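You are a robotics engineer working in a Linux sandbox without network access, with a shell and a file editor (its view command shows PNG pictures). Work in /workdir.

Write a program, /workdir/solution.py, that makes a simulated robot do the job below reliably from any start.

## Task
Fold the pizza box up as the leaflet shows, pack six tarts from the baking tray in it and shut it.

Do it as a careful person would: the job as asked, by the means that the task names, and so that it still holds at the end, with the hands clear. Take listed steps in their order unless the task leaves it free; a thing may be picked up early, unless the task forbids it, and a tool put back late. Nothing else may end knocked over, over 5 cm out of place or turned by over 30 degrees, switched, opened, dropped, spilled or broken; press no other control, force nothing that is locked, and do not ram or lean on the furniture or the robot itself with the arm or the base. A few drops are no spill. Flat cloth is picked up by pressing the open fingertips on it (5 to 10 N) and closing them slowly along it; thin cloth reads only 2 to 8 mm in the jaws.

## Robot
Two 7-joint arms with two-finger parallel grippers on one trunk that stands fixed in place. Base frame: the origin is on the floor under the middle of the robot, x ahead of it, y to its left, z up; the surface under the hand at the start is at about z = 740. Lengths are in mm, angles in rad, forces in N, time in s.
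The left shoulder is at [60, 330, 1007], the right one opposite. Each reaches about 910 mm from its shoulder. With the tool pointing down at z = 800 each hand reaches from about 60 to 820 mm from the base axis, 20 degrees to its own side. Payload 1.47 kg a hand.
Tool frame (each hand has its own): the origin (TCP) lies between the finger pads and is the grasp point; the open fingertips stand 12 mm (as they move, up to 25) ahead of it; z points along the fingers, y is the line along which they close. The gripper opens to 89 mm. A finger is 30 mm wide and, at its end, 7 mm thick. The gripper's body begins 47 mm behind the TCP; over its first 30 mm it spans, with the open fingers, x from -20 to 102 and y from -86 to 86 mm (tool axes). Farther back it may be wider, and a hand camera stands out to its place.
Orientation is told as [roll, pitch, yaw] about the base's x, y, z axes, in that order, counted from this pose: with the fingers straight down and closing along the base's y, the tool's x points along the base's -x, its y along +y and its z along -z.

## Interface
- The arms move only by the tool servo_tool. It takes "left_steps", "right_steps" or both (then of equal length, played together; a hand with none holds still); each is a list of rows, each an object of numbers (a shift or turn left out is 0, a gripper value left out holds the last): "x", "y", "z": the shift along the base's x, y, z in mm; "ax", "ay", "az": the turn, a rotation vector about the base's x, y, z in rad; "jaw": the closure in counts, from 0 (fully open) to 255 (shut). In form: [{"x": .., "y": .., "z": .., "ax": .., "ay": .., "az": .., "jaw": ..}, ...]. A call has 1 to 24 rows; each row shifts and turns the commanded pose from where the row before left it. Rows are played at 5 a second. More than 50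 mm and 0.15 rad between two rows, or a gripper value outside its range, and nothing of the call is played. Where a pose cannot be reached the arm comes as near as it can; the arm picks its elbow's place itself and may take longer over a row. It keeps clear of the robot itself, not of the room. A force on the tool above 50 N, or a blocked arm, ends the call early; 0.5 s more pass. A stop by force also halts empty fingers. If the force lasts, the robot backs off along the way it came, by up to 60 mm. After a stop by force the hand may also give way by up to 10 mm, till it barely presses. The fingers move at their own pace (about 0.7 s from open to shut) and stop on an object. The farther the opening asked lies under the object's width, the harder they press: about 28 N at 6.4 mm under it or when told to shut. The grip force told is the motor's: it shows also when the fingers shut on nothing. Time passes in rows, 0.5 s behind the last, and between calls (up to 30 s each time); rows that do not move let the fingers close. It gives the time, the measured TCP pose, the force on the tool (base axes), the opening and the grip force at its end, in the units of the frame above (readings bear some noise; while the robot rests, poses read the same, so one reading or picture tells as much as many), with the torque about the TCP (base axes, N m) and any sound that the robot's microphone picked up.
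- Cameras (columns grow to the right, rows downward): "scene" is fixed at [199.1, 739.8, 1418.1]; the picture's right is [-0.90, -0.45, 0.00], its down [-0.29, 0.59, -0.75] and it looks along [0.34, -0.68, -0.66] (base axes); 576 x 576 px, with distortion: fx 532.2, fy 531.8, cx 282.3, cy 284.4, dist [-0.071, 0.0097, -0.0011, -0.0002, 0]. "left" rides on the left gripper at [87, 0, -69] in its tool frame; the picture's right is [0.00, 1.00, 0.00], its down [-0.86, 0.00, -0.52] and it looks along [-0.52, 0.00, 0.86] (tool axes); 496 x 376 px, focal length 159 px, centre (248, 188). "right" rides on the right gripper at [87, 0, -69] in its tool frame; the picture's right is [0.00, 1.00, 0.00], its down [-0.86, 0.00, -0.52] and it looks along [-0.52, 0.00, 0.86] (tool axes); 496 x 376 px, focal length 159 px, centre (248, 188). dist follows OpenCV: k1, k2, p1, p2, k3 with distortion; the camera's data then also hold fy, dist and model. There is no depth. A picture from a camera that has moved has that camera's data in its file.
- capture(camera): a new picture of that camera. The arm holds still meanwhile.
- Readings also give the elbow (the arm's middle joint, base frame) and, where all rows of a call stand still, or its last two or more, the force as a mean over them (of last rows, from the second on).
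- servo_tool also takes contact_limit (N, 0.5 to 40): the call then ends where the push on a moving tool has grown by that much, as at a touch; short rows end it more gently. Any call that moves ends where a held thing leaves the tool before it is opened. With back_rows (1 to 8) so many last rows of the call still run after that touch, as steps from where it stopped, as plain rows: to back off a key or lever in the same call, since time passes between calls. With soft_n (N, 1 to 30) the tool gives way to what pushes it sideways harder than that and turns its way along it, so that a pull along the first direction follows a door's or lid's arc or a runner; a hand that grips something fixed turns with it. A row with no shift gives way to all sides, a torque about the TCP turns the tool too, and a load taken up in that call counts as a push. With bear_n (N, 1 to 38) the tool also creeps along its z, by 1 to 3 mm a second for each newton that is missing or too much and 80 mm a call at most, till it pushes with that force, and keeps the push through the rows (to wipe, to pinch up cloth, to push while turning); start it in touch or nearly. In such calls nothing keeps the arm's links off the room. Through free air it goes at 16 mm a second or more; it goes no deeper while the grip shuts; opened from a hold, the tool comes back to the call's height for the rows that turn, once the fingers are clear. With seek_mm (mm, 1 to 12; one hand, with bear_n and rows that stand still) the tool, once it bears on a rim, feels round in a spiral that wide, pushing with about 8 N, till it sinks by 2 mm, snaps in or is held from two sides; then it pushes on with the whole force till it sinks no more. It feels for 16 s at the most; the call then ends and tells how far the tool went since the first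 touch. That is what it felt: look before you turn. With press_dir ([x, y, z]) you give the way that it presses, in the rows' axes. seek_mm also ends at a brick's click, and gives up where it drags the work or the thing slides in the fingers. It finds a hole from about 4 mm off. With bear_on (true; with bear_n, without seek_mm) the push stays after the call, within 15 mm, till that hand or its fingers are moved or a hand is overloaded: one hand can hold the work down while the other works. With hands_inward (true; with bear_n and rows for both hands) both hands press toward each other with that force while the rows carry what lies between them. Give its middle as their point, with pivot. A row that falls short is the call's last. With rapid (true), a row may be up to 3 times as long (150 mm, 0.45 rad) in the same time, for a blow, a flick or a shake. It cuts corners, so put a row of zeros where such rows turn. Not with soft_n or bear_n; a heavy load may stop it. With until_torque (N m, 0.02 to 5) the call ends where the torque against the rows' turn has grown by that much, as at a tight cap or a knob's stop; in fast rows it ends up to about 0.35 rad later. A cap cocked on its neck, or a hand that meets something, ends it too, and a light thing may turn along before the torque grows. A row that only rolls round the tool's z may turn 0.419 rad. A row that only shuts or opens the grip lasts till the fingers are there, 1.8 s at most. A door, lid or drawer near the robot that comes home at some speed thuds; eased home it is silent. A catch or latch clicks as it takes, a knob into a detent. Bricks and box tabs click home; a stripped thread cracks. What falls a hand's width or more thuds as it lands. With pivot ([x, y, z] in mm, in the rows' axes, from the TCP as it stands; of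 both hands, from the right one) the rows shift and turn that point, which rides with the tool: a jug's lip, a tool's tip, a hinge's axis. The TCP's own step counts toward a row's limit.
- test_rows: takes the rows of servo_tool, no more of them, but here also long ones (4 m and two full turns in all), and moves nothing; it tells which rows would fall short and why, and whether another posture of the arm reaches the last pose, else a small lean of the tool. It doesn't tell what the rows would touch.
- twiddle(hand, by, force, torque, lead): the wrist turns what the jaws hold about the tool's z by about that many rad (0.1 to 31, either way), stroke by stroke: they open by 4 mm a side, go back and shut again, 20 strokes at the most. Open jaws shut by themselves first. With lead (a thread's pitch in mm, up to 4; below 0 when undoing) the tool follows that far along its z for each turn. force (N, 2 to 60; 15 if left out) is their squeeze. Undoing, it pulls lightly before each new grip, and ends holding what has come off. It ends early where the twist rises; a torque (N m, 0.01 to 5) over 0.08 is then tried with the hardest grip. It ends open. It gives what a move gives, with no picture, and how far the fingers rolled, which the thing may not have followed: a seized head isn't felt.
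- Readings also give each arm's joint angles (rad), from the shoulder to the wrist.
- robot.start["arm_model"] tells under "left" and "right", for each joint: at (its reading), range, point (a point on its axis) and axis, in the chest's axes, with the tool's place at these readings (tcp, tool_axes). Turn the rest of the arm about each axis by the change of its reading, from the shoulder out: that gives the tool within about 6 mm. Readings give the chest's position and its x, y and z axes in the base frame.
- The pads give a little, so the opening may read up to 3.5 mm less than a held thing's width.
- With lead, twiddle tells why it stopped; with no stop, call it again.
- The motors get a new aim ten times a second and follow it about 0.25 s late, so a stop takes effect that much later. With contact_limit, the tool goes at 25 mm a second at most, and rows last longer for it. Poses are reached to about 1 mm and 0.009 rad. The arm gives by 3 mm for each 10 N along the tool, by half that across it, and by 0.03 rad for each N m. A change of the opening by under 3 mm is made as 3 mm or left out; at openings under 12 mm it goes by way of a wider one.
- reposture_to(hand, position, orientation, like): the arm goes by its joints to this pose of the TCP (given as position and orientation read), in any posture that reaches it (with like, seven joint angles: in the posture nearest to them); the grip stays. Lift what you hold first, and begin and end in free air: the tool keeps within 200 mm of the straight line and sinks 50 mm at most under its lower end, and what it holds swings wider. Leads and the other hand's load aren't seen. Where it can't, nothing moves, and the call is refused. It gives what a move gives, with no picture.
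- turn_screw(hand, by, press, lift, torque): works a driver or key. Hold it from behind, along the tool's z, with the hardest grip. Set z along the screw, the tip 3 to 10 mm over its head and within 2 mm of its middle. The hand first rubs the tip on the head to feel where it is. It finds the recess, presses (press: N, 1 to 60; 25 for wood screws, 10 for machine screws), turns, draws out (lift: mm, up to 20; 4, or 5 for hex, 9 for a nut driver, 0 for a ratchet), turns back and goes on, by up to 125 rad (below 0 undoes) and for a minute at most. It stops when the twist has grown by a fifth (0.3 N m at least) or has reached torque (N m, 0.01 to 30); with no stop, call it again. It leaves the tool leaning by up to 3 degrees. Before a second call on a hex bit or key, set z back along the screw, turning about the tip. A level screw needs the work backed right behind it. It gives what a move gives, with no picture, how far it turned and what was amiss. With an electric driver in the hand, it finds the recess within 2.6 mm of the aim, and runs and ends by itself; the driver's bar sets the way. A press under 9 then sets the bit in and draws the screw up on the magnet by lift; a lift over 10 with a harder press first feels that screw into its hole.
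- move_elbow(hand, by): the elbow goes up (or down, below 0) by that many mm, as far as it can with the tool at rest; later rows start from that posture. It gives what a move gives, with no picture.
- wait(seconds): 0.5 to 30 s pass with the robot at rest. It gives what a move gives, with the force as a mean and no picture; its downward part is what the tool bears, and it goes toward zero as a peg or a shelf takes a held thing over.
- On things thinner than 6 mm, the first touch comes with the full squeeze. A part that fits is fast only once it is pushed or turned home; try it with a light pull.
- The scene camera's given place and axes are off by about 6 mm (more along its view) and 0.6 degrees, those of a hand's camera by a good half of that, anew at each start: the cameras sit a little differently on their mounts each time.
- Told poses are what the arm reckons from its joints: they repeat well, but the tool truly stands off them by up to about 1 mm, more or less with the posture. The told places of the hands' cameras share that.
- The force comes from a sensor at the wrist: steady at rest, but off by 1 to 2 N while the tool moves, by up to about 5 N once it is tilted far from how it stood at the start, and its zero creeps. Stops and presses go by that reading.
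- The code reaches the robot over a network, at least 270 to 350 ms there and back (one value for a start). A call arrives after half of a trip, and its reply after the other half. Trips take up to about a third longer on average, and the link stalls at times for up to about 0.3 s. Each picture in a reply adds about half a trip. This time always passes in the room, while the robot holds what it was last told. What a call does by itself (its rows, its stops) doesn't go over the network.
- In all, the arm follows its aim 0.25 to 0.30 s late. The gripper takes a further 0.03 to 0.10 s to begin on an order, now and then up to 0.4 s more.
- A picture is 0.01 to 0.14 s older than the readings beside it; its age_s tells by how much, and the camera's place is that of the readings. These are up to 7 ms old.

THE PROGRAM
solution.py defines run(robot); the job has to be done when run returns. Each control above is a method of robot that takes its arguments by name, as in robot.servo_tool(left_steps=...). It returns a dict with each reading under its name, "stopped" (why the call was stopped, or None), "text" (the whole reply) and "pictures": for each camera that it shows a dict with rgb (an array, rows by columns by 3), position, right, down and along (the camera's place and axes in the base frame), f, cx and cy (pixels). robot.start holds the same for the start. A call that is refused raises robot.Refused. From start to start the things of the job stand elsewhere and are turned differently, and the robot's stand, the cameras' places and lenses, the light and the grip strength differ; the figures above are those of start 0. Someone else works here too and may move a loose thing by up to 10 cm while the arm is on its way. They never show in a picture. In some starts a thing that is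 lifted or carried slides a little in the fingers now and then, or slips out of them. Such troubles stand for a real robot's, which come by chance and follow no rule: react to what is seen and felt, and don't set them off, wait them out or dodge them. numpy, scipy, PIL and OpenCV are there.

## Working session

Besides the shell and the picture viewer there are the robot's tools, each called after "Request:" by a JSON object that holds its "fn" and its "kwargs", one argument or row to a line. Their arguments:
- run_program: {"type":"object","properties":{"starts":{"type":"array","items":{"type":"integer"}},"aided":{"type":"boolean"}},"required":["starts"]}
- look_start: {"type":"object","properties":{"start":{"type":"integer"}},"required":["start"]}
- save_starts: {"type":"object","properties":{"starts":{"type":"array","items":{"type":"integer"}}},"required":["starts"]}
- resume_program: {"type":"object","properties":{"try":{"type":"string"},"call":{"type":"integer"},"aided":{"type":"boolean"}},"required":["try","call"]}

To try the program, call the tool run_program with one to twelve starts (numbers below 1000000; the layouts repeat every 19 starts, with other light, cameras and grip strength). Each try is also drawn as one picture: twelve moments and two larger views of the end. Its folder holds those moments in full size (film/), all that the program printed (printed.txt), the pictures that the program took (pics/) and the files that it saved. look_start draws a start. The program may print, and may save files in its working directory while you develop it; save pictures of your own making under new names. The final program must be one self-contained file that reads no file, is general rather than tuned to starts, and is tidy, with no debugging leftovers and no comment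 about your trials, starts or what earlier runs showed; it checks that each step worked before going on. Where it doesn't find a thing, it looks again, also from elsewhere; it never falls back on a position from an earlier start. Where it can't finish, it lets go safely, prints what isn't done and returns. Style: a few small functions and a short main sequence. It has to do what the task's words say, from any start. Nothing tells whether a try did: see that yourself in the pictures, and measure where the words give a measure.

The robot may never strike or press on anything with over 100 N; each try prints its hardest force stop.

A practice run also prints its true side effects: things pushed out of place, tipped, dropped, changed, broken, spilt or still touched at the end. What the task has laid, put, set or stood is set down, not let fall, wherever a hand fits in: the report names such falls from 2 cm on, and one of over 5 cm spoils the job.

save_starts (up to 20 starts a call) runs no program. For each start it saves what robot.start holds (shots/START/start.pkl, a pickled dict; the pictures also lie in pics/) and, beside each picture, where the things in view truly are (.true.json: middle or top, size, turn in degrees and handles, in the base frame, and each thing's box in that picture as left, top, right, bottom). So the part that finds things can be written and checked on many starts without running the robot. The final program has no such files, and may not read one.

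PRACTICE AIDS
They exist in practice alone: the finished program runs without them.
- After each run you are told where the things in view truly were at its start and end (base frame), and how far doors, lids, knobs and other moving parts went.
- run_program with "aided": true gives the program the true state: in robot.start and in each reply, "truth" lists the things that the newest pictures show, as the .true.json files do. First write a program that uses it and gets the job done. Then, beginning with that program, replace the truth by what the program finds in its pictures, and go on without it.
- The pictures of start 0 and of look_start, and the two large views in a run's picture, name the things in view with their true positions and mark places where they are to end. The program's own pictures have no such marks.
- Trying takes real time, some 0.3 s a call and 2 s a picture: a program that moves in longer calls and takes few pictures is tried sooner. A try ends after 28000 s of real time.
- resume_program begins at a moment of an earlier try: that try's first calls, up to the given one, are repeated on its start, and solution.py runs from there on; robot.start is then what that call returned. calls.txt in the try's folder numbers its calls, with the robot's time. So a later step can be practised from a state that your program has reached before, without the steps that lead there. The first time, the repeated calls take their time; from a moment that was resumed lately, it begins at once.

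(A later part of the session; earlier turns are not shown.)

Request:
{"fn": "run_program", "kwargs": {
  "starts": [1900,1901,1902,1903,1904,1905,1906,1907,1908,1909],
  "aided": false
}}

```text
start 1900: the program ran to its end; ended at 38 s after 21 calls; force stops 0; side effects: none; picture: runs/095_start1900/film.png
truly, at the start (base frame, mm): pizza box middle [590.0, 130.0, 741.0], turned 0.0 degrees; tart middle [659.0, -206.0, 754.0], turned 14.0 degrees; pizza box inside top [590.0, 132.0, 743.0], turned 0.0 degrees; tart middle [661.0, -123.0, 754.0], turned -43.0 degrees; tart middle [493.0, -119.0, 754.0], turned 89.0 degrees; tart middle [577.0, -121.0, 754.0], turned -157.0 degrees; tart middle [491.0, -202.0, 754.0], turned 146.0 degrees; tart middle [575.0, -204.0, 754.0], turned -100.0 degrees; pizza box left side middle [471.0, 130.0, 741.0], turned to 0.0 degrees (shut 90.0, open 0.0); pizza box left front ear middle [472.0, 3.0, 741.0], turned to -0.0 degrees (shut 90.0, open 0.0); pizza box left back ear middle [471.0, 254.0, 741.0], turned to 0.0 degrees (shut 90.0, open 0.0); rinse arm middle [655.0, -360.0, 762.0], turned 0.0 degrees; pizza box front wall middle [591.0, 6.0, 741.0], turned to -0.0 degrees (shut 90.0, open 0.0); wash nozzle middle [545.0, -515.0, 764.0], turned -90.0 degrees; wash arm middle [655.0, -435.0, 764.0], turned 0.0 degrees; pizza box wall top middle [591.0, -20.0, 741.0], turned to 0.0 degrees (shut 90.0, open 0.0)
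truly, at the end (base frame, mm): pizza box middle [590.0, 130.0, 741.0], turned 0.0 degrees; tart middle [659.0, -206.0, 754.0], turned 14.0 degrees; pizza box inside top [590.0, 132.0, 743.0], turned 0.0 degrees; tart middle [661.0, -123.0, 754.0], turned -43.0 degrees; tart middle [493.0, -119.0, 754.0], turned 89.0 degrees; tart middle [577.0, -121.0, 754.0], turned -157.0 degrees; tart middle [491.0, -202.0, 754.0], turned 146.0 degrees; tart middle [575.0, -204.0, 754.0], turned -100.0 degrees; rinse arm middle [655.0, -360.0, 762.0], turned 0.0 degrees; wash nozzle middle [545.0, -515.0, 764.0], turned -90.0 degrees; baking tray middle [576.0, -162.0, 744.0], turned 89.0 degrees; wash arm middle [655.0, -435.0, 764.0], turned 0.0 degrees; wash nozzle middle [545.0, -565.0, 764.0], turned -90.0 degrees
truly, parts that move: pizza box left side turns from 90 (shut) to 0 (open) degrees: 0 at the start, 0 to 0 on the way, 0 at the end; pizza box left front ear turns from 90 (shut) to 0 (open) degrees: -0 at the start, -0 to -0 on the way, -0 at the end; pizza box left back ear turns from 90 (shut) to 0 (open) degrees: 0 at the start, 0 to 0 on the way, 0 at the end; pizza box front wall turns from 90 (shut) to 0 (open) degrees: -0 at the start, -0 to -0 on the way, -0 at the end; pizza box wall top turns from 90 (shut) to 0 (open) degrees: 0 at the start, 0 to 0 on the way, 0 at the end; pizza box back wall turns from 90 (shut) to 0 (open) degrees: -0 at the start, -0 to -0 on the way, -0 at the end
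Letting go: the right hand does not reach its place
Letting go: the right hand does not reach its place
Letting go: the right hand does not reach its place
Not done: bring the blank into reach, fold the sides up, fold the ears in, fold and lock the front wall, raise the back wall, fold the wings and the flap, set the box by the tray, pack the tarts, shut the lid

start 1901: the program ran to its end; ended at 973 s after 434 calls; force stops 0; side effects: none; picture: runs/095_start1901/film.png
truly, at the start (base frame, mm): pizza box middle [528.0, 202.0, 741.0], turned 25.0 degrees; tart middle [549.0, -77.0, 754.0], turned -155.0 degrees; pizza box inside top [527.0, 203.0, 743.0], turned 25.0 degrees; tart middle [551.0, -160.0, 754.0], turned -98.0 degrees; tart middle [467.0, -161.0, 754.0], turned 148.0 degrees; tart middle [635.0, -158.0, 754.0], turned 16.0 degrees; tart middle [465.0, -78.0, 754.0], turned 91.0 degrees; tart middle [633.0, -75.0, 754.0], turned -41.0 degrees; pizza box left side middle [420.0, 151.0, 741.0], turned to 0.0 degrees (shut 90.0, open 0.0); pizza box back wall middle [474.0, 314.0, 741.0], turned to -0.0 degrees (shut 90.0, open 0.0); pizza box left back ear middle [367.0, 262.0, 741.0], turned to 0.0 degrees (shut 90.0, open 0.0); pizza box right side middle [635.0, 253.0, 741.0], turned to 0.0 degrees (shut 90.0, open 0.0); pizza box front wall middle [581.0, 90.0, 741.0], turned to -0.0 degrees (shut 90.0, open 0.0); pizza box right back ear middle [582.0, 365.0, 741.0], turned to 0.0 degrees (shut 90.0, open 0.0); pizza box left front ear middle [475.0, 36.0, 741.0], turned to -0.0 degrees (shut 90.0, open 0.0); pizza box wall top middle [592.0, 66.0, 741.0], turned to 0.0 degrees (shut 90.0, open 0.0)
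truly, at the end (base frame, mm): pizza box middle [439.0, 110.0, 741.0], turned 0.0 degrees; tart middle [494.0, 159.0, 753.0], turned 91.0 degrees; pizza box inside top [439.0, 111.0, 743.0], turned 0.0 degrees; tart middle [384.0, 159.0, 753.0], turned 145.0 degrees; pizza box wall top middle [439.0, 11.0, 786.0], turned to 92.1 degrees (shut 90.0, open 0.0); pizza box front wall middle [439.0, 8.0, 764.0], turned to 89.4 degrees (shut 90.0, open 0.0); pizza box inner wall middle [439.0, 15.0, 764.0], turned to 87.0 degrees (shut 90.0, open 0.0); pizza box lid flap middle [439.0, 20.0, 762.0], turned to 85.0 degrees (shut 90.0, open 0.0); pizza box lid middle [439.0, 117.0, 783.0], turned to 94.6 degrees (shut 90.0, open 0.0); pizza box right front ear middle [507.0, 11.0, 764.0], turned to 89.6 degrees (shut 90.0, open 0.0); pizza box left lid wing middle [346.0, 114.0, 766.0], turned to 87.7 degrees (shut 90.0, open 0.0); pizza box left side middle [342.0, 110.0, 764.0], turned to 90.3 degrees (shut 90.0, open 0.0); pizza box right lid wing middle [531.0, 114.0, 766.0], turned to 87.7 degrees (shut 90.0, open 0.0); pizza box right side middle [535.0, 110.0, 764.0], turned to 90.1 degrees (shut 90.0, open 0.0); pizza box left back ear middle [368.0, 208.0, 764.0], turned to 89.4 degrees (shut 90.0, open 0.0); pizza box back wall middle [439.0, 212.0, 764.0], turned to 87.3 degrees (shut 90.0, open 0.0)
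truly, parts that move: pizza box left side turns from 90 (shut) to 0 (open) degrees: 0 at the start, 0 to 152.4 on the way, 90.3 at the end; pizza box back wall turns from 90 (shut) to 0 (open) degrees: -0 at the start, -2.4 to 90.5 on the way, 87.3 at the end; pizza box left back ear turns from 90 (shut) to 0 (open) degrees: 0 at the start, -51.5 to 149.4 on the way, 89.4 at the end; pizza box right side turns from 90 (shut) to 0 (open) degrees: 0 at the start, -0.1 to 158.7 on the way, 90.1 at the end; pizza box front wall turns from 90 (shut) to 0 (open) degrees: -0 at the start, -0 to 90.7 on the way, 89.4 at the end; pizza box right back ear turns from 90 (shut) to 0 (open) degrees: 0 at the start, -72.1 to 154.1 on the way, 89.4 at the end; pizza box left front ear turns from 90 (shut) to 0 (open) degrees: -0 at the start, -51.6 to 151 on the way, 89.6 at the end; pizza box wall top turns from 90 (shut) to 0 (open) degrees: 0 at the start, 0 to 98.5 on the way, 92.1 at the end
The box is folded, packed with six tarts and shut.

start 1902: the program ran to its end; ended at 867 s after 392 calls; force stops 0; side effects: none; picture: runs/095_start1902/film.png
truly, at the start (base frame, mm): pizza box middle [503.0, 220.0, 741.0], turned 5.0 degrees; tart middle [573.0, -72.0, 754.0], turned -152.0 degrees; pizza box inside top [503.0, 222.0, 743.0], turned 5.0 degrees; tart middle [662.0, -150.0, 754.0], turned 19.0 degrees; tart middle [579.0, -155.0, 754.0], turned -95.0 degrees; tart middle [657.0, -67.0, 754.0], turned -38.0 degrees; tart middle [489.0, -78.0, 754.0], turned 94.0 degrees; tart middle [495.0, -161.0, 754.0], turned 151.0 degrees; pizza box left front ear middle [394.0, 85.0, 741.0], turned to -0.0 degrees (shut 90.0, open 0.0);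 pizza box front wall middle [513.0, 96.0, 741.0], turned to -0.0 degrees (shut 90.0, open 0.0); pizza box left side middle [384.0, 211.0, 741.0], turned to 0.0 degrees (shut 90.0, open 0.0); pizza box wall top middle [515.0, 71.0, 741.0], turned to 0.0 degrees (shut 90.0, open 0.0); pizza box inner wall middle [517.0, 45.0, 741.0], turned to 0.0 degrees (shut 90.0, open 0.0); pizza box right front ear middle [632.0, 103.0, 741.0], turned to -0.0 degrees (shut 90.0, open 0.0); baking tray middle [576.0, -114.0, 744.0], turned 94.0 degrees; pizza box right side middle [622.0, 230.0, 741.0], turned to 0.0 degrees (shut 90.0, open 0.0)
truly, at the end (base frame, mm): pizza box middle [435.0, 118.0, 741.0], turned 0.0 degrees; tart middle [492.0, 166.0, 753.0], turned 93.0 degrees; pizza box inside top [435.0, 119.0, 743.0], turned 0.0 degrees; tart middle [380.0, 168.0, 753.0], turned 150.0 degrees; pizza box wall top middle [435.0, 19.0, 786.0], turned to 92.3 degrees (shut 90.0, open 0.0); pizza box front wall middle [435.0, 16.0, 764.0], turned to 89.4 degrees (shut 90.0, open 0.0); pizza box inner wall middle [435.0, 23.0, 764.0], turned to 86.8 degrees (shut 90.0, open 0.0); pizza box lid flap middle [435.0, 27.0, 762.0], turned to 85.0 degrees (shut 90.0, open 0.0); pizza box lid middle [435.0, 125.0, 783.0], turned to 94.6 degrees (shut 90.0, open 0.0); pizza box left lid wing middle [343.0, 123.0, 766.0], turned to 87.7 degrees (shut 90.0, open 0.0); pizza box left side middle [339.0, 118.0, 764.0], turned to 90.0 degrees (shut 90.0, open 0.0); pizza box right lid wing middle [528.0, 122.0, 766.0], turned to 87.7 degrees (shut 90.0, open 0.0); pizza box right side middle [532.0, 117.0, 764.0], turned to 90.0 degrees (shut 90.0, open 0.0); pizza box left back ear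 middle [365.0, 216.0, 764.0], turned to 89.4 degrees (shut 90.0, open 0.0); pizza box back wall middle [436.0, 220.0, 764.0], turned to 87.3 degrees (shut 90.0, open 0.0); pizza box right back ear middle [507.0, 216.0, 764.0], turned to 89.4 degrees (shut 90.0, open 0.0)
truly, parts that move: pizza box left front ear turns from 90 (shut) to 0 (open) degrees: -0 at the start, -59 to 150.9 on the way, 89.6 at the end; pizza box front wall turns from 90 (shut) to 0 (open) degrees: -0 at the start, -0 to 90.7 on the way, 89.4 at the end; pizza box left side turns from 90 (shut) to 0 (open) degrees: 0 at the start, 0 to 154.6 on the way, 90 at the end; pizza box wall top turns from 90 (shut) to 0 (open) degrees: 0 at the start, 0 to 98.5 on the way, 92.3 at the end; pizza box inner wall turns from 90 (shut) to 0 (open) degrees: 0 at the start, 0 to 109.4 on the way, 86.8 at the end; pizza box right front ear turns from 90 (shut) to 0 (open) degrees: -0 at the start, -72.7 to 151.3 on the way, 89.6 at the end; pizza box right side turns from 90 (shut) to 0 (open) degrees: 0 at the start, 0 to 158.9 on the way, 90 at the end; pizza box back wall turns from 90 (shut) to 0 (open) degrees: -0 at the start, -2.4 to 90.6 on the way, 87.3 at the end
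The box is folded, packed with six tarts and shut.

start 1903: the program ran to its end; ended at 916 s after 403 calls; force stops 0; side effects: none; picture: runs/095_start1903/film.png
truly, at the start (base frame, mm): pizza box middle [647.0, 189.0, 741.0], turned 1.0 degrees; tart middle [578.0, -125.0, 754.0], turned -154.0 degrees; pizza box inside top [647.0, 191.0, 743.0], turned 1.0 degrees; tart middle [497.0, -211.0, 754.0], turned 149.0 degrees; tart middle [662.0, -122.0, 754.0], turned -40.0 degrees; tart middle [494.0, -128.0, 754.0], turned 92.0 degrees; tart middle [581.0, -208.0, 754.0], turned -97.0 degrees; tart middle [664.0, -205.0, 754.0], turned 17.0 degrees; rinse arm middle [655.0, -360.0, 762.0], turned 0.0 degrees; wash arm middle [655.0, -435.0, 764.0], turned 0.0 degrees; wash nozzle middle [545.0, -515.0, 764.0], turned -90.0 degrees; baking tray middle [579.0, -167.0, 744.0], turned 92.0 degrees; pizza box left side middle [527.0, 187.0, 741.0], turned to 0.0 degrees (shut 90.0, open 0.0); pizza box left front ear middle [529.0, 61.0, 741.0], turned to -0.0 degrees (shut 90.0, open 0.0); wash nozzle middle [545.0, -565.0, 764.0], turned -90.0 degrees; pizza box left back ear middle [526.0, 311.0, 741.0], turned to 0.0 degrees (shut 90.0, open 0.0)
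truly, at the end (base frame, mm): pizza box middle [438.0, 66.0, 741.0], turned 0.0 degrees; pizza box inside top [438.0, 68.0, 743.0], turned 0.0 degrees; tart middle [381.0, 41.0, 753.0], turned 104.0 degrees; tart middle [438.0, 21.0, 753.0], turned 94.0 degrees; pizza box wall top middle [438.0, -33.0, 786.0], turned to 91.6 degrees (shut 90.0, open 0.0); pizza box front wall middle [438.0, -36.0, 764.0], turned to 89.4 degrees (shut 90.0, open 0.0); pizza box inner wall middle [438.0, -29.0, 764.0], turned to 87.5 degrees (shut 90.0, open 0.0); pizza box lid flap middle [438.0, -24.0, 762.0], turned to 85.0 degrees (shut 90.0, open 0.0); pizza box lid middle [438.0, 73.0, 783.0], turned to 94.7 degrees (shut 90.0, open 0.0); pizza box right front ear middle [506.0, -33.0, 764.0], turned to 89.6 degrees (shut 90.0, open 0.0); pizza box left lid wing middle [345.0, 71.0, 765.0], turned to 87.7 degrees (shut 90.0, open 0.0); pizza box left side middle [341.0, 66.0, 764.0], turned to 90.0 degrees (shut 90.0, open 0.0); pizza box right lid wing middle [531.0, 70.0, 765.0], turned to 87.7 degrees (shut 90.0, open 0.0); pizza box right side middle [534.0, 66.0, 764.0], turned to 90.1 degrees (shut 90.0, open 0.0); pizza box left back ear middle [367.0, 164.0, 764.0], turned to 89.4 degrees (shut 90.0, open 0.0); pizza box back wall middle [438.0, 169.0, 764.0], turned to 87.3 degrees (shut 90.0, open 0.0)
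truly, parts that move: pizza box left side turns from 90 (shut) to 0 (open) degrees: 0 at the start, 0 to 152.7 on the way, 90 at the end; pizza box left front ear turns from 90 (shut) to 0 (open) degrees: -0 at the start, -52.7 to 150.4 on the way, 89.6 at the end; pizza box left back ear turns from 90 (shut) to 0 (open) degrees: 0 at the start, -52.7 to 150.2 on the way, 89.4 at the end; pizza box front wall turns from 90 (shut) to 0 (open) degrees: -0 at the start, -0 to 90.7 on the way, 89.4 at the end; pizza box inner wall turns from 90 (shut) to 0 (open) degrees: 0 at the start, 0 to 109.1 on the way, 87.5 at the end; pizza box wall top turns from 90 (shut) to 0 (open) degrees: 0 at the start, 0 to 98.5 on the way, 91.6 at the end; pizza box back wall turns from 90 (shut) to 0 (open) degrees: -0 at the start, -2.5 to 90.6 on the way, 87.3 at the end; pizza box lid turns from 90 (shut) to 0 (open) degrees: 0 at the start, -1.4 to 94.7 on the way, 94.7 at the end
The box is folded, packed with six tarts and shut.

start 1904: the program ran to its end; ended at 691 s after 273 calls; force stops 0; side effects: none; picture: runs/095_start1904/film.png
truly, at the start (base frame, mm): pizza box middle [428.0, 122.0, 741.0], turned 25.0 degrees; tart middle [534.0, -142.0, 754.0], turned 80.0 degrees; pizza box inside top [428.0, 123.0, 743.0], turned 25.0 degrees; tart middle [601.0, -238.0, 754.0], turned -109.0 degrees; tart middle [699.0, -172.0, 754.0], turned -52.0 degrees; tart middle [616.0, -157.0, 754.0], turned -166.0 degrees; tart middle [684.0, -253.0, 754.0], turned 5.0 degrees; tart middle [519.0, -223.0, 754.0], turned 137.0 degrees; pizza box right side middle [536.0, 172.0, 741.0], turned to 0.0 degrees (shut 90.0, open 0.0); pizza box right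 front ear middle [590.0, 57.0, 741.0], turned to -0.0 degrees (shut 90.0, open 0.0); pizza box front wall middle [481.0, 9.0, 741.0], turned to -0.0 degrees (shut 90.0, open 0.0); pizza box wall top middle [492.0, -14.0, 741.0], turned to 0.0 degrees (shut 90.0, open 0.0); pizza box inner wall middle [502.0, -37.0, 741.0], turned to 0.0 degrees (shut 90.0, open 0.0); pizza box right back ear middle [484.0, 284.0, 741.0], turned to 0.0 degrees (shut 90.0, open 0.0); pizza box back wall middle [376.0, 234.0, 741.0], turned to -0.0 degrees (shut 90.0, open 0.0); pizza box left side middle [320.0, 71.0, 741.0], turned to 0.0 degrees (shut 90.0, open 0.0)
truly, at the end (base frame, mm): pizza box middle [549.0, 257.0, 741.0], turned -10.0 degrees; tart middle [534.0, -142.0, 754.0], turned 80.0 degrees; pizza box inside top [550.0, 258.0, 743.0], turned -10.0 degrees; tart middle [601.0, -238.0, 754.0], turned -109.0 degrees; tart middle [699.0, -172.0, 754.0], turned -52.0 degrees; tart middle [616.0, -157.0, 754.0], turned -166.0 degrees; tart middle [684.0, -253.0, 754.0], turned 5.0 degrees; tart middle [519.0, -223.0, 754.0], turned 137.0 degrees; pizza box wall top middle [533.0, 159.0, 787.0], turned to 90.2 degrees (shut 90.0, open 0.0); pizza box left lid wing middle [479.0, 494.0, 822.0], turned to 0.0 degrees (shut 90.0, open 0.0); pizza box inner wall middle [533.0, 163.0, 764.0], turned to 88.9 degrees (shut 90.0, open 0.0); pizza box front wall middle [532.0, 156.0, 764.0], turned to 89.4 degrees (shut 90.0, open 0.0); pizza box lid flap middle [602.0, 566.0, 885.0], turned to -0.6 degrees (shut 90.0, open 0.0); pizza box lid middle [586.0, 473.0, 820.0], turned to 2.1 degrees (shut 90.0, open 0.0); pizza box right side middle [644.0, 240.0, 764.0], turned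 to 90.4 degrees (shut 90.0, open 0.0); pizza box left side middle [454.0, 273.0, 764.0], turned to 90.3 degrees (shut 90.0, open 0.0)
truly, parts that move: pizza box right side turns from 90 (shut) to 0 (open) degrees: 0 at the start, -0.1 to 159.3 on the way, 90.4 at the end; pizza box right front ear turns from 90 (shut) to 0 (open) degrees: -0 at the start, -74.2 to 153.5 on the way, 89.6 at the end; pizza box front wall turns from 90 (shut) to 0 (open) degrees: -0 at the start, -0 to 90.7 on the way, 89.4 at the end; pizza box wall top turns from 90 (shut) to 0 (open) degrees: 0 at the start, 0 to 98.5 on the way, 90.2 at the end; pizza box inner wall turns from 90 (shut) to 0 (open) degrees: 0 at the start, 0 to 109.1 on the way, 88.9 at the end; pizza box right back ear turns from 90 (shut) to 0 (open) degrees: 0 at the start, -74.1 to 154.2 on the way, 90.3 at the end; pizza box back wall turns from 90 (shut) to 0 (open) degrees: -0 at the start, -2.4 to 0.2 on the way, -2.4 at the end; pizza box left side turns from 90 (shut) to 0 (open) degrees: 0 at the start, 0 to 151.8 on the way, 90.3 at the end
Letting go: the left hand does not reach its place
Letting go: the left hand does not reach its place
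Letting go: the left hand does not reach its place
Not done: fold the wings and the flap, set the box by the tray, pack the tarts, shut the lid

start 1905: the program ran to its end; ended at 974 s after 430 calls; force stops 1, the hardest at 50 N; side effects: none; picture: runs/095_start1905/film.png
truly, at the start (base frame, mm): pizza box middle [607.0, 254.0, 741.0], turned 11.0 degrees; tart middle [660.0, -112.0, 754.0], turned -98.0 degrees; pizza box inside top [606.0, 256.0, 743.0], turned 11.0 degrees; tart middle [744.0, -111.0, 754.0], turned 16.0 degrees; tart middle [658.0, -29.0, 754.0], turned -155.0 degrees; tart middle [574.0, -31.0, 754.0], turned 91.0 degrees; tart middle [576.0, -114.0, 754.0], turned 148.0 degrees; tart middle [742.0, -28.0, 754.0], turned -41.0 degrees; rinse arm middle [655.0, -260.0, 762.0], turned 0.0 degrees; wash arm middle [655.0, -335.0, 764.0], turned 0.0 degrees; pizza box left side middle [490.0, 231.0, 741.0], turned to 0.0 degrees (shut 90.0, open 0.0); wash nozzle middle [545.0, -415.0, 764.0], turned -90.0 degrees; pizza box left front ear middle [514.0, 107.0, 741.0], turned to -0.0 degrees (shut 90.0, open 0.0); wash nozzle middle [545.0, -465.0, 764.0], turned -90.0 degrees; pizza box left back ear middle [466.0, 352.0, 741.0], turned to 0.0 degrees (shut 90.0, open 0.0); baking tray middle [659.0, -71.0, 744.0], turned 91.0 degrees
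truly, at the end (base frame, mm): pizza box middle [438.0, 158.0, 741.0], turned 0.0 degrees; pizza box inside top [438.0, 159.0, 743.0], turned 0.0 degrees; tart middle [439.0, 188.0, 753.0], turned -155.0 degrees; pizza box wall top middle [437.0, 59.0, 786.0], turned to 92.1 degrees (shut 90.0, open 0.0); pizza box front wall middle [437.0, 56.0, 764.0], turned to 89.4 degrees (shut 90.0, open 0.0); pizza box inner wall middle [437.0, 63.0, 764.0], turned to 87.0 degrees (shut 90.0, open 0.0); pizza box lid flap middle [437.0, 68.0, 762.0], turned to 85.0 degrees (shut 90.0, open 0.0); pizza box lid middle [438.0, 165.0, 783.0], turned to 94.6 degrees (shut 90.0, open 0.0); pizza box left lid wing middle [345.0, 163.0, 766.0], turned to 87.7 degrees (shut 90.0, open 0.0); pizza box left side middle [341.0, 158.0, 764.0], turned to 90.2 degrees (shut 90.0, open 0.0); pizza box right lid wing middle [531.0, 162.0, 766.0], turned to 87.7 degrees (shut 90.0, open 0.0); pizza box right side middle [534.0, 157.0, 764.0], turned to 90.0 degrees (shut 90.0, open 0.0); pizza box left back ear middle [367.0, 257.0, 764.0], turned to 89.4 degrees (shut 90.0, open 0.0); pizza box back wall middle [438.0, 260.0, 764.0], turned to 87.3 degrees (shut 90.0, open 0.0); pizza box right back ear middle [509.0, 256.0, 764.0], turned to 89.4 degrees (shut 90.0, open 0.0); baking tray middle [659.0, -71.0, 744.0], turned 91.0 degrees
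truly, parts that move: pizza box left side turns from 90 (shut) to 0 (open) degrees: 0 at the start, 0 to 150.8 on the way, 90.2 at the end; pizza box left front ear turns from 90 (shut) to 0 (open) degrees: -0 at the start, -45.6 to 149.8 on the way, 89.6 at the end; pizza box left back ear turns from 90 (shut) to 0 (open) degrees: 0 at the start, -45.6 to 149.4 on the way, 89.4 at the end; pizza box front wall turns from 90 (shut) to 0 (open) degrees: -0 at the start, -0 to 90.7 on the way, 89.4 at the end; pizza box inner wall turns from 90 (shut) to 0 (open) degrees: 0 at the start, 0 to 109.3 on the way, 87 at the end; pizza box wall top turns from 90 (shut) to 0 (open) degrees: 0 at the start, 0 to 98.4 on the way, 92.1 at the end; pizza box right front ear turns from 90 (shut) to 0 (open) degrees: -0 at the start, -72.5 to 152.8 on the way, 89.6 at the end; pizza box back wall turns from 90 (shut) to 0 (open) degrees: -0 at the start, -2.4 to 90.6 on the way, 87.3 at the end
Letting go: a move was stopped: stopped in row 12 (right hand): the force on the tool passed its limit at 50 N (the readings are from after the stop); the commanded pose is now the measured one
The box is folded, packed with six tarts and shut.

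start 1906: the program ran to its end; ended at 1042 s after 440 calls; force stops 0; side effects: none; picture: runs/095_start1906/film.png
truly, at the start (base frame, mm): pizza box middle [474.0, 272.0, 742.0], turned 39.0 degrees; tart middle [678.0, 34.0, 754.0], turned -37.0 degrees; pizza box inside top [473.0, 273.0, 743.0], turned 39.0 degrees; tart middle [511.0, 20.0, 754.0], turned 95.0 degrees; tart middle [602.0, -55.0, 754.0], turned -94.0 degrees; tart middle [518.0, -63.0, 754.0], turned 152.0 degrees; tart middle [595.0, 27.0, 754.0], turned -151.0 degrees; tart middle [686.0, -48.0, 754.0], turned 20.0 degrees; pizza box left side middle [381.0, 196.0, 742.0], turned to 0.0 degrees (shut 90.0, open 0.0); pizza box left back ear middle [303.0, 292.0, 742.0], turned to 0.0 degrees (shut 90.0, open 0.0); pizza box left front ear middle [462.0, 99.0, 742.0], turned to 0.0 degrees (shut 90.0, open 0.0); pizza box back wall middle [395.0, 368.0, 741.0], turned to -0.0 degrees (shut 90.0, open 0.0); pizza box front wall middle [552.0, 176.0, 741.0], turned to -0.0 degrees (shut 90.0, open 0.0); pizza box wall top middle [569.0, 156.0, 741.0], turned to -0.0 degrees (shut 90.0, open 0.0); pizza box inner wall middle [585.0, 136.0, 741.0], turned to 0.0 degrees (shut 90.0, open 0.0); pizza box right side middle [566.0, 348.0, 741.0], turned to -0.0 degrees (shut 90.0, open 0.0)
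truly, at the end (base frame, mm): pizza box middle [437.0, 215.0, 741.0], turned -1.0 degrees; pizza box inside top [437.0, 216.0, 743.0], turned -1.0 degrees; tart middle [382.0, 263.0, 753.0], turned 152.0 degrees; tart middle [380.0, 190.0, 753.0], turned -37.0 degrees; pizza box wall top middle [436.0, 116.0, 786.0], turned to 92.3 degrees (shut 90.0, open 0.0); pizza box front wall middle [436.0, 113.0, 764.0], turned to 89.4 degrees (shut 90.0, open 0.0); pizza box inner wall middle [436.0, 120.0, 764.0], turned to 86.8 degrees (shut 90.0, open 0.0); pizza box lid flap middle [436.0, 125.0, 762.0], turned to 85.0 degrees (shut 90.0, open 0.0); pizza box lid middle [437.0, 222.0, 783.0], turned to 94.6 degrees (shut 90.0, open 0.0); pizza box right front ear middle [504.0, 116.0, 764.0], turned to 89.6 degrees (shut 90.0, open 0.0); pizza box left lid wing middle [345.0, 220.0, 765.0], turned to 87.7 degrees (shut 90.0, open 0.0); pizza box left side middle [341.0, 216.0, 764.0], turned to 90.1 degrees (shut 90.0, open 0.0); pizza box right lid wing middle [530.0, 218.0, 765.0], turned to 87.7 degrees (shut 90.0, open 0.0); pizza box right side middle [534.0, 214.0, 764.0], turned to 90.3 degrees (shut 90.0, open 0.0); pizza box left back ear middle [367.0, 314.0, 764.0], turned to 89.4 degrees (shut 90.0, open 0.0); pizza box back wall middle [438.0, 317.0, 764.0], turned to 87.3 degrees (shut 90.0, open 0.0)
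truly, parts that move: pizza box left side turns from 90 (shut) to 0 (open) degrees: 0 at the start, 0 to 153.4 on the way, 90.1 at the end; pizza box left back ear turns from 90 (shut) to 0 (open) degrees: 0 at the start, -55 to 152.1 on the way, 89.4 at the end; pizza box left front ear turns from 90 (shut) to 0 (open) degrees: 0 at the start, -55 to 149.9 on the way, 89.6 at the end; pizza box back wall turns from 90 (shut) to 0 (open) degrees: -0 at the start, -2.5 to 90.6 on the way, 87.3 at the end; pizza box front wall turns from 90 (shut) to 0 (open) degrees: -0 at the start, -0 to 90.7 on the way, 89.4 at the end; pizza box wall top turns from 90 (shut) to 0 (open) degrees: -0 at the start, -0 to 98.5 on the way, 92.3 at the end; pizza box inner wall turns from 90 (shut) to 0 (open) degrees: 0 at the start, 0 to 109.3 on the way, 86.8 at the end; pizza box right side turns from 90 (shut) to 0 (open) degrees: -0 at the start, -0 to 158.7 on the way, 90.3 at the end
The box is folded, packed with six tarts and shut.

start 1907: the program ran to its end; ended at 908 s after 395 calls; force stops 0; side effects: none; picture: runs/095_start1907/film.png
truly, at the start (base frame, mm): pizza box middle [576.0, 196.0, 741.0], turned -3.0 degrees; tart middle [712.0, -80.0, 754.0], turned -157.0 degrees; pizza box inside top [576.0, 198.0, 743.0], turned -3.0 degrees; tart middle [628.0, -79.0, 754.0], turned 89.0 degrees; tart middle [796.0, -81.0, 754.0], turned -43.0 degrees; tart middle [711.0, -163.0, 754.0], turned -100.0 degrees; tart middle [795.0, -164.0, 754.0], turned 14.0 degrees; tart middle [627.0, -162.0, 754.0], turned 146.0 degrees; pizza box left side middle [457.0, 203.0, 741.0], turned to 0.0 degrees (shut 90.0, open 0.0); pizza box left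 back ear middle [465.0, 327.0, 741.0], turned to 0.0 degrees (shut 90.0, open 0.0); pizza box left front ear middle [449.0, 77.0, 741.0], turned to -0.0 degrees (shut 90.0, open 0.0); pizza box back wall middle [583.0, 320.0, 741.0], turned to -0.0 degrees (shut 90.0, open 0.0); pizza box front wall middle [568.0, 72.0, 741.0], turned to -0.0 degrees (shut 90.0, open 0.0); pizza box wall top middle [567.0, 46.0, 741.0], turned to 0.0 degrees (shut 90.0, open 0.0); pizza box inner wall middle [565.0, 21.0, 741.0], turned to 0.0 degrees (shut 90.0, open 0.0); pizza box left lid wing middle [481.0, 449.0, 741.0], turned to 0.0 degrees (shut 90.0, open 0.0)
truly, at the end (base frame, mm): pizza box middle [437.0, 97.0, 741.0], turned 0.0 degrees; pizza box inside top [437.0, 99.0, 743.0], turned 0.0 degrees; pizza box wall top middle [437.0, -2.0, 786.0], turned to 92.4 degrees (shut 90.0, open 0.0); pizza box front wall middle [437.0, -5.0, 764.0], turned to 89.4 degrees (shut 90.0, open 0.0); pizza box inner wall middle [437.0, 2.0, 764.0], turned to 86.7 degrees (shut 90.0, open 0.0); pizza box lid flap middle [437.0, 7.0, 762.0], turned to 85.1 degrees (shut 90.0, open 0.0); pizza box lid middle [437.0, 104.0, 783.0], turned to 94.5 degrees (shut 90.0, open 0.0); pizza box right front ear middle [505.0, -2.0, 764.0], turned to 89.6 degrees (shut 90.0, open 0.0); pizza box left lid wing middle [344.0, 102.0, 766.0], turned to 87.7 degrees (shut 90.0, open 0.0); pizza box left side middle [341.0, 97.0, 764.0], turned to 90.3 degrees (shut 90.0, open 0.0); pizza box right lid wing middle [530.0, 101.0, 766.0], turned to 87.7 degrees (shut 90.0, open 0.0); pizza box right side middle [534.0, 97.0, 764.0], turned to 90.1 degrees (shut 90.0, open 0.0); pizza box left back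 ear middle [366.0, 196.0, 764.0], turned to 89.4 degrees (shut 90.0, open 0.0); pizza box back wall middle [437.0, 200.0, 764.0], turned to 87.3 degrees (shut 90.0, open 0.0); pizza box right back ear middle [508.0, 195.0, 764.0], turned to 89.4 degrees (shut 90.0, open 0.0); baking tray middle [712.0, -121.0, 744.0], turned 89.0 degrees
truly, parts that move: pizza box left side turns from 90 (shut) to 0 (open) degrees: 0 at the start, 0 to 151.6 on the way, 90.3 at the end; pizza box left back ear turns from 90 (shut) to 0 (open) degrees: 0 at the start, -48.8 to 150.6 on the way, 89.4 at the end; pizza box left front ear turns from 90 (shut) to 0 (open) degrees: -0 at the start, -48.9 to 152.8 on the way, 89.6 at the end; pizza box back wall turns from 90 (shut) to 0 (open) degrees: -0 at the start, -2.4 to 90.5 on the way, 87.3 at the end; pizza box front wall turns from 90 (shut) to 0 (open) degrees: -0 at the start, -0 to 90.8 on the way, 89.4 at the end; pizza box wall top turns from 90 (shut) to 0 (open) degrees: 0 at the start, 0 to 98.5 on the way, 92.4 at the end; pizza box inner wall turns from 90 (shut) to 0 (open) degrees: 0 at the start, 0 to 109 on the way, 86.7 at the end; pizza box left lid wing turns from 90 (shut) to 0 (open) degrees: 0 at the start, -1.4 to 144.4 on the way, 87.7 at the end
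The box is folded, packed with six tarts and shut.

start 1908: the program ran to its end; ended at 922 s after 401 calls; force stops 0; side effects: none; picture: runs/095_start1908/film.png
truly, at the start (base frame, mm): pizza box middle [637.0, 188.0, 741.0], turned -27.0 degrees; tart middle [541.0, -202.0, 754.0], turned 144.0 degrees; pizza box inside top [638.0, 190.0, 743.0], turned -27.0 degrees; tart middle [624.0, -206.0, 754.0], turned -102.0 degrees; tart middle [708.0, -210.0, 754.0], turned 12.0 degrees; tart middle [545.0, -119.0, 754.0], turned 87.0 degrees; tart middle [628.0, -123.0, 754.0], turned -159.0 degrees; tart middle [712.0, -127.0, 754.0], turned -45.0 degrees; pizza box left front ear middle [474.0, 129.0, 741.0], turned to -0.0 degrees (shut 90.0, open 0.0); pizza box inner wall middle [557.0, 32.0, 741.0], turned to 0.0 degrees (shut 90.0, open 0.0); pizza box wall top middle [569.0, 54.0, 741.0], turned to 0.0 degrees (shut 90.0, open 0.0); pizza box front wall middle [581.0, 77.0, 741.0], turned to -0.0 degrees (shut 90.0, open 0.0); baking tray middle [626.0, -164.0, 744.0], turned 87.0 degrees; pizza box left side middle [531.0, 242.0, 741.0], turned to 0.0 degrees (shut 90.0, open 0.0); rinse arm middle [655.0, -360.0, 762.0], turned 0.0 degrees; pizza box right front ear middle [685.0, 21.0, 741.0], turned to -0.0 degrees (shut 90.0, open 0.0)
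truly, at the end (base frame, mm): pizza box middle [437.0, 59.0, 741.0], turned 0.0 degrees; tart middle [497.0, 108.0, 753.0], turned 144.0 degrees; pizza box inside top [437.0, 61.0, 743.0], turned 0.0 degrees; tart middle [380.0, 108.0, 753.0], turned 87.0 degrees; pizza box wall top middle [437.0, -39.0, 786.0], turned to 91.8 degrees (shut 90.0, open 0.0); pizza box front wall middle [437.0, -43.0, 764.0], turned to 89.4 degrees (shut 90.0, open 0.0); pizza box inner wall middle [437.0, -35.0, 764.0], turned to 87.3 degrees (shut 90.0, open 0.0); pizza box lid flap middle [437.0, -31.0, 762.0], turned to 85.0 degrees (shut 90.0, open 0.0); pizza box lid middle [437.0, 66.0, 783.0], turned to 94.7 degrees (shut 90.0, open 0.0); pizza box right front ear middle [505.0, -39.0, 764.0], turned to 89.6 degrees (shut 90.0, open 0.0); pizza box left lid wing middle [344.0, 64.0, 765.0], turned to 87.7 degrees (shut 90.0, open 0.0); pizza box left side middle [340.0, 59.0, 764.0], turned to 89.9 degrees (shut 90.0, open 0.0); pizza box right lid wing middle [529.0, 64.0, 765.0], turned to 87.7 degrees (shut 90.0, open 0.0); pizza box right side middle [533.0, 59.0, 764.0], turned to 90.0 degrees (shut 90.0, open 0.0); pizza box left back ear middle [365.0, 158.0, 764.0], turned to 89.4 degrees (shut 90.0, open 0.0); pizza box back wall middle [437.0, 162.0, 764.0], turned to 87.3 degrees (shut 90.0, open 0.0)
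truly, parts that move: pizza box left front ear turns from 90 (shut) to 0 (open) degrees: -0 at the start, -58.4 to 148.8 on the way, 89.6 at the end; pizza box inner wall turns from 90 (shut) to 0 (open) degrees: 0 at the start, 0 to 109.6 on the way, 87.3 at the end; pizza box wall top turns from 90 (shut) to 0 (open) degrees: 0 at the start, 0 to 98.5 on the way, 91.8 at the end; pizza box front wall turns from 90 (shut) to 0 (open) degrees: -0 at the start, -0 to 90.7 on the way, 89.4 at the end; pizza box left side turns from 90 (shut) to 0 (open) degrees: 0 at the start, -0.1 to 154.4 on the way, 89.9 at the end; pizza box right front ear turns from 90 (shut) to 0 (open) degrees: -0 at the start, -72.3 to 153.5 on the way, 89.6 at the end; pizza box back wall turns from 90 (shut) to 0 (open) degrees: -0 at the start, -2.4 to 90.5 on the way, 87.3 at the end; pizza box left back ear turns from 90 (shut) to 0 (open) degrees: 0 at the start, -58.4 to 151.8 on the way, 89.4 at the end
The box is folded, packed with six tarts and shut.

start 1909: the program ran to its end; ended at 968 s after 427 calls; force stops 0; side effects: none; picture: runs/095_start1909/film.png
truly, at the start (base frame, mm): pizza box middle [586.0, 153.0, 741.0], turned 3.0 degrees; tart middle [707.0, -206.0, 754.0], turned 12.0 degrees; pizza box inside top [586.0, 155.0, 743.0], turned 3.0 degrees; tart middle [628.0, -118.0, 754.0], turned -159.0 degrees; tart middle [711.0, -123.0, 754.0], turned -45.0 degrees; tart middle [623.0, -201.0, 754.0], turned -102.0 degrees; tart middle [539.0, -196.0, 754.0], turned 144.0 degrees; tart middle [544.0, -113.0, 754.0], turned 87.0 degrees; pizza box left side middle [467.0, 147.0, 741.0], turned to 0.0 degrees (shut 90.0, open 0.0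); pizza box left front ear middle [473.0, 21.0, 741.0], turned to -0.0 degrees (shut 90.0, open 0.0); rinse arm middle [655.0, -360.0, 762.0], turned 0.0 degrees; baking tray middle [625.0, -159.0, 744.0], turned 87.0 degrees; pizza box front wall middle [592.0, 29.0, 741.0], turned to -0.0 degrees (shut 90.0, open 0.0); pizza box wall top middle [593.0, 3.0, 741.0], turned to 0.0 degrees (shut 90.0, open 0.0); wash arm middle [655.0, -435.0, 764.0], turned 0.0 degrees; wash nozzle middle [545.0, -515.0, 764.0], turned -90.0 degrees
truly, at the end (base frame, mm): pizza box middle [439.0, 75.0, 741.0], turned 0.0 degrees; tart middle [499.0, 122.0, 753.0], turned 143.0 degrees; pizza box inside top [439.0, 77.0, 743.0], turned 0.0 degrees; pizza box wall top middle [439.0, -23.0, 786.0], turned to 91.7 degrees (shut 90.0, open 0.0); pizza box front wall middle [439.0, -27.0, 764.0], turned to 89.4 degrees (shut 90.0, open 0.0); pizza box inner wall middle [439.0, -19.0, 764.0], turned to 87.4 degrees (shut 90.0, open 0.0); pizza box lid flap middle [439.0, -15.0, 762.0], turned to 85.1 degrees (shut 90.0, open 0.0); pizza box lid middle [439.0, 82.0, 783.0], turned to 94.5 degrees (shut 90.0, open 0.0); pizza box right front ear middle [507.0, -23.0, 764.0], turned to 89.6 degrees (shut 90.0, open 0.0); pizza box left lid wing middle [347.0, 80.0, 765.0], turned to 87.7 degrees (shut 90.0, open 0.0); pizza box left side middle [343.0, 76.0, 764.0], turned to 90.1 degrees (shut 90.0, open 0.0); pizza box right lid wing middle [532.0, 79.0, 765.0], turned to 87.7 degrees (shut 90.0, open 0.0); pizza box right side middle [536.0, 75.0, 764.0], turned to 90.1 degrees (shut 90.0, open 0.0); pizza box left back ear middle [369.0, 174.0, 764.0], turned to 89.4 degrees (shut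 90.0, open 0.0); pizza box back wall middle [440.0, 178.0, 764.0], turned to 87.4 degrees (shut 90.0, open 0.0); pizza box right back ear middle [511.0, 173.0, 764.0], turned to 89.8 degrees (shut 90.0, open 0.0)
truly, parts that move: pizza box left side turns from 90 (shut) to 0 (open) degrees: 0 at the start, 0 to 153.4 on the way, 90.1 at the end; pizza box left front ear turns from 90 (shut) to 0 (open) degrees: -0 at the start, -55.2 to 149.9 on the way, 89.6 at the end; pizza box front wall turns from 90 (shut) to 0 (open) degrees: -0 at the start, -0 to 90.7 on the way, 89.4 at the end; pizza box wall top turns from 90 (shut) to 0 (open) degrees: 0 at the start, 0 to 98.5 on the way, 91.7 at the end; pizza box left back ear turns from 90 (shut) to 0 (open) degrees: 0 at the start, -55.1 to 150.6 on the way, 89.4 at the end; pizza box inner wall turns from 90 (shut) to 0 (open) degrees: 0 at the start, 0 to 109.2 on the way, 87.4 at the end; pizza box right front ear turns from 90 (shut) to 0 (open) degrees: -0 at the start, -73.9 to 152 on the way, 89.6 at the end; pizza box back wall turns from 90 (shut) to 0 (open) degrees: -0 at the start, -2.4 to 90.5 on the way, 87.4 at the end
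The box is folded, packed with six tarts and shut.
```

```bash
cd /workdir && ls runs/095_start1900 runs/095_start1900/pics | head -40; head -c 3500 runs/095_start1900/calls.txt
```

```text
runs/095_start1900:
calls.txt
film
film.png
pics
printed.txt
solution.py

runs/095_start1900/pics:
000_left.json
000_left.png
000_right.json
000_right.png
000_scene.json
000_scene.png
001_left.json
001_left.png
010_left.json
010_left.png
019_left.json
019_left.png
1 0.2 s capture
2 6.3 s servo_tool
3 9.1 s servo_tool
4 10.7 s servo_tool
5 12.6 s servo_tool
6 14.2 s servo_tool
7 16.0 s servo_tool
8 16.3 s capture
9 19.8 s servo_tool
10 20.9 s servo_tool
11 22.5 s servo_tool
12 24.4 s servo_tool
13 26.0 s servo_tool
14 27.0 s servo_tool
15 27.4 s capture
16 30.8 s servo_tool
17 31.8 s servo_tool
18 33.4 s servo_tool
19 35.3 s servo_tool
20 36.9 s servo_tool
21 37.9 s servo_tool
```

View /workdir/runs/095_start1904/film.png

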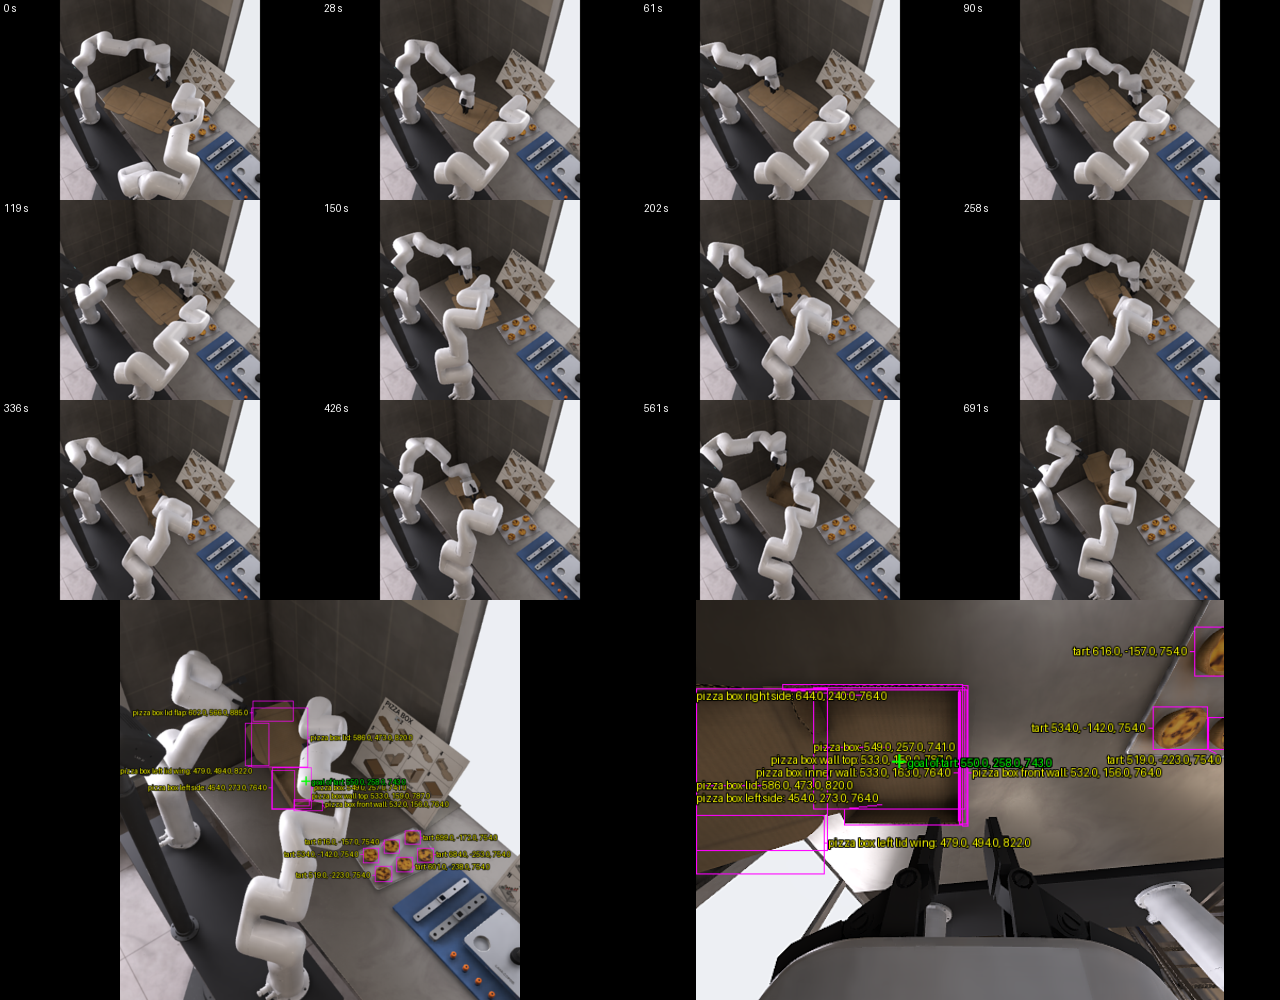

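Request:
{"fn": "save_starts", "kwargs": {
  "starts": [1900,1901,1902,1903,1904,1905,1906,1907,1908,1909,1910,1911,1912,1913,1914,1915,1916,1917,1918,23]
}}

```text
shots/1900: start.pkl, pics/000_scene.true.json, pics/000_right.true.json, pics/000_left.true.json
shots/1901: start.pkl, pics/000_scene.true.json, pics/000_right.true.json, pics/000_left.true.json
shots/1902: start.pkl, pics/000_scene.true.json, pics/000_right.true.json, pics/000_left.true.json
shots/1903: start.pkl, pics/000_scene.true.json, pics/000_right.true.json, pics/000_left.true.json
shots/1904: start.pkl, pics/000_scene.true.json, pics/000_right.true.json, pics/000_left.true.json
shots/1905: start.pkl, pics/000_scene.true.json, pics/000_right.true.json, pics/000_left.true.json
shots/1906: start.pkl, pics/000_scene.true.json, pics/000_right.true.json, pics/000_left.true.json
shots/1907: start.pkl, pics/000_scene.true.json, pics/000_right.true.json, pics/000_left.true.json
shots/1908: start.pkl, pics/000_scene.true.json, pics/000_right.true.json, pics/000_left.true.json
shots/1909: start.pkl, pics/000_scene.true.json, pics/000_right.true.json, pics/000_left.true.json
shots/1910: start.pkl, pics/000_scene.true.json, pics/000_right.true.json, pics/000_left.true.json
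shots/1911: start.pkl, pics/000_scene.true.json, pics/000_right.true.json, pics/000_left.true.json
shots/1912: start.pkl, pics/000_scene.true.json, pics/000_right.true.json, pics/000_left.true.json
shots/1913: start.pkl, pics/000_scene.true.json, pics/000_right.true.json, pics/000_left.true.json
shots/1914: start.pkl, pics/000_scene.true.json, pics/000_right.true.json, pics/000_left.true.json
shots/1915: start.pkl, pics/000_scene.true.json, pics/000_right.true.json, pics/000_left.true.json
shots/1916: start.pkl, pics/000_scene.true.json, pics/000_right.true.json, pics/000_left.true.json
shots/1917: start.pkl, pics/000_scene.true.json, pics/000_right.true.json, pics/000_left.true.json
shots/1918: start.pkl, pics/000_scene.true.json, pics/000_right.true.json, pics/000_left.true.json
shots/23: start.pkl, pics/000_scene.true.json, pics/000_right.true.json, pics/000_left.true.json
```

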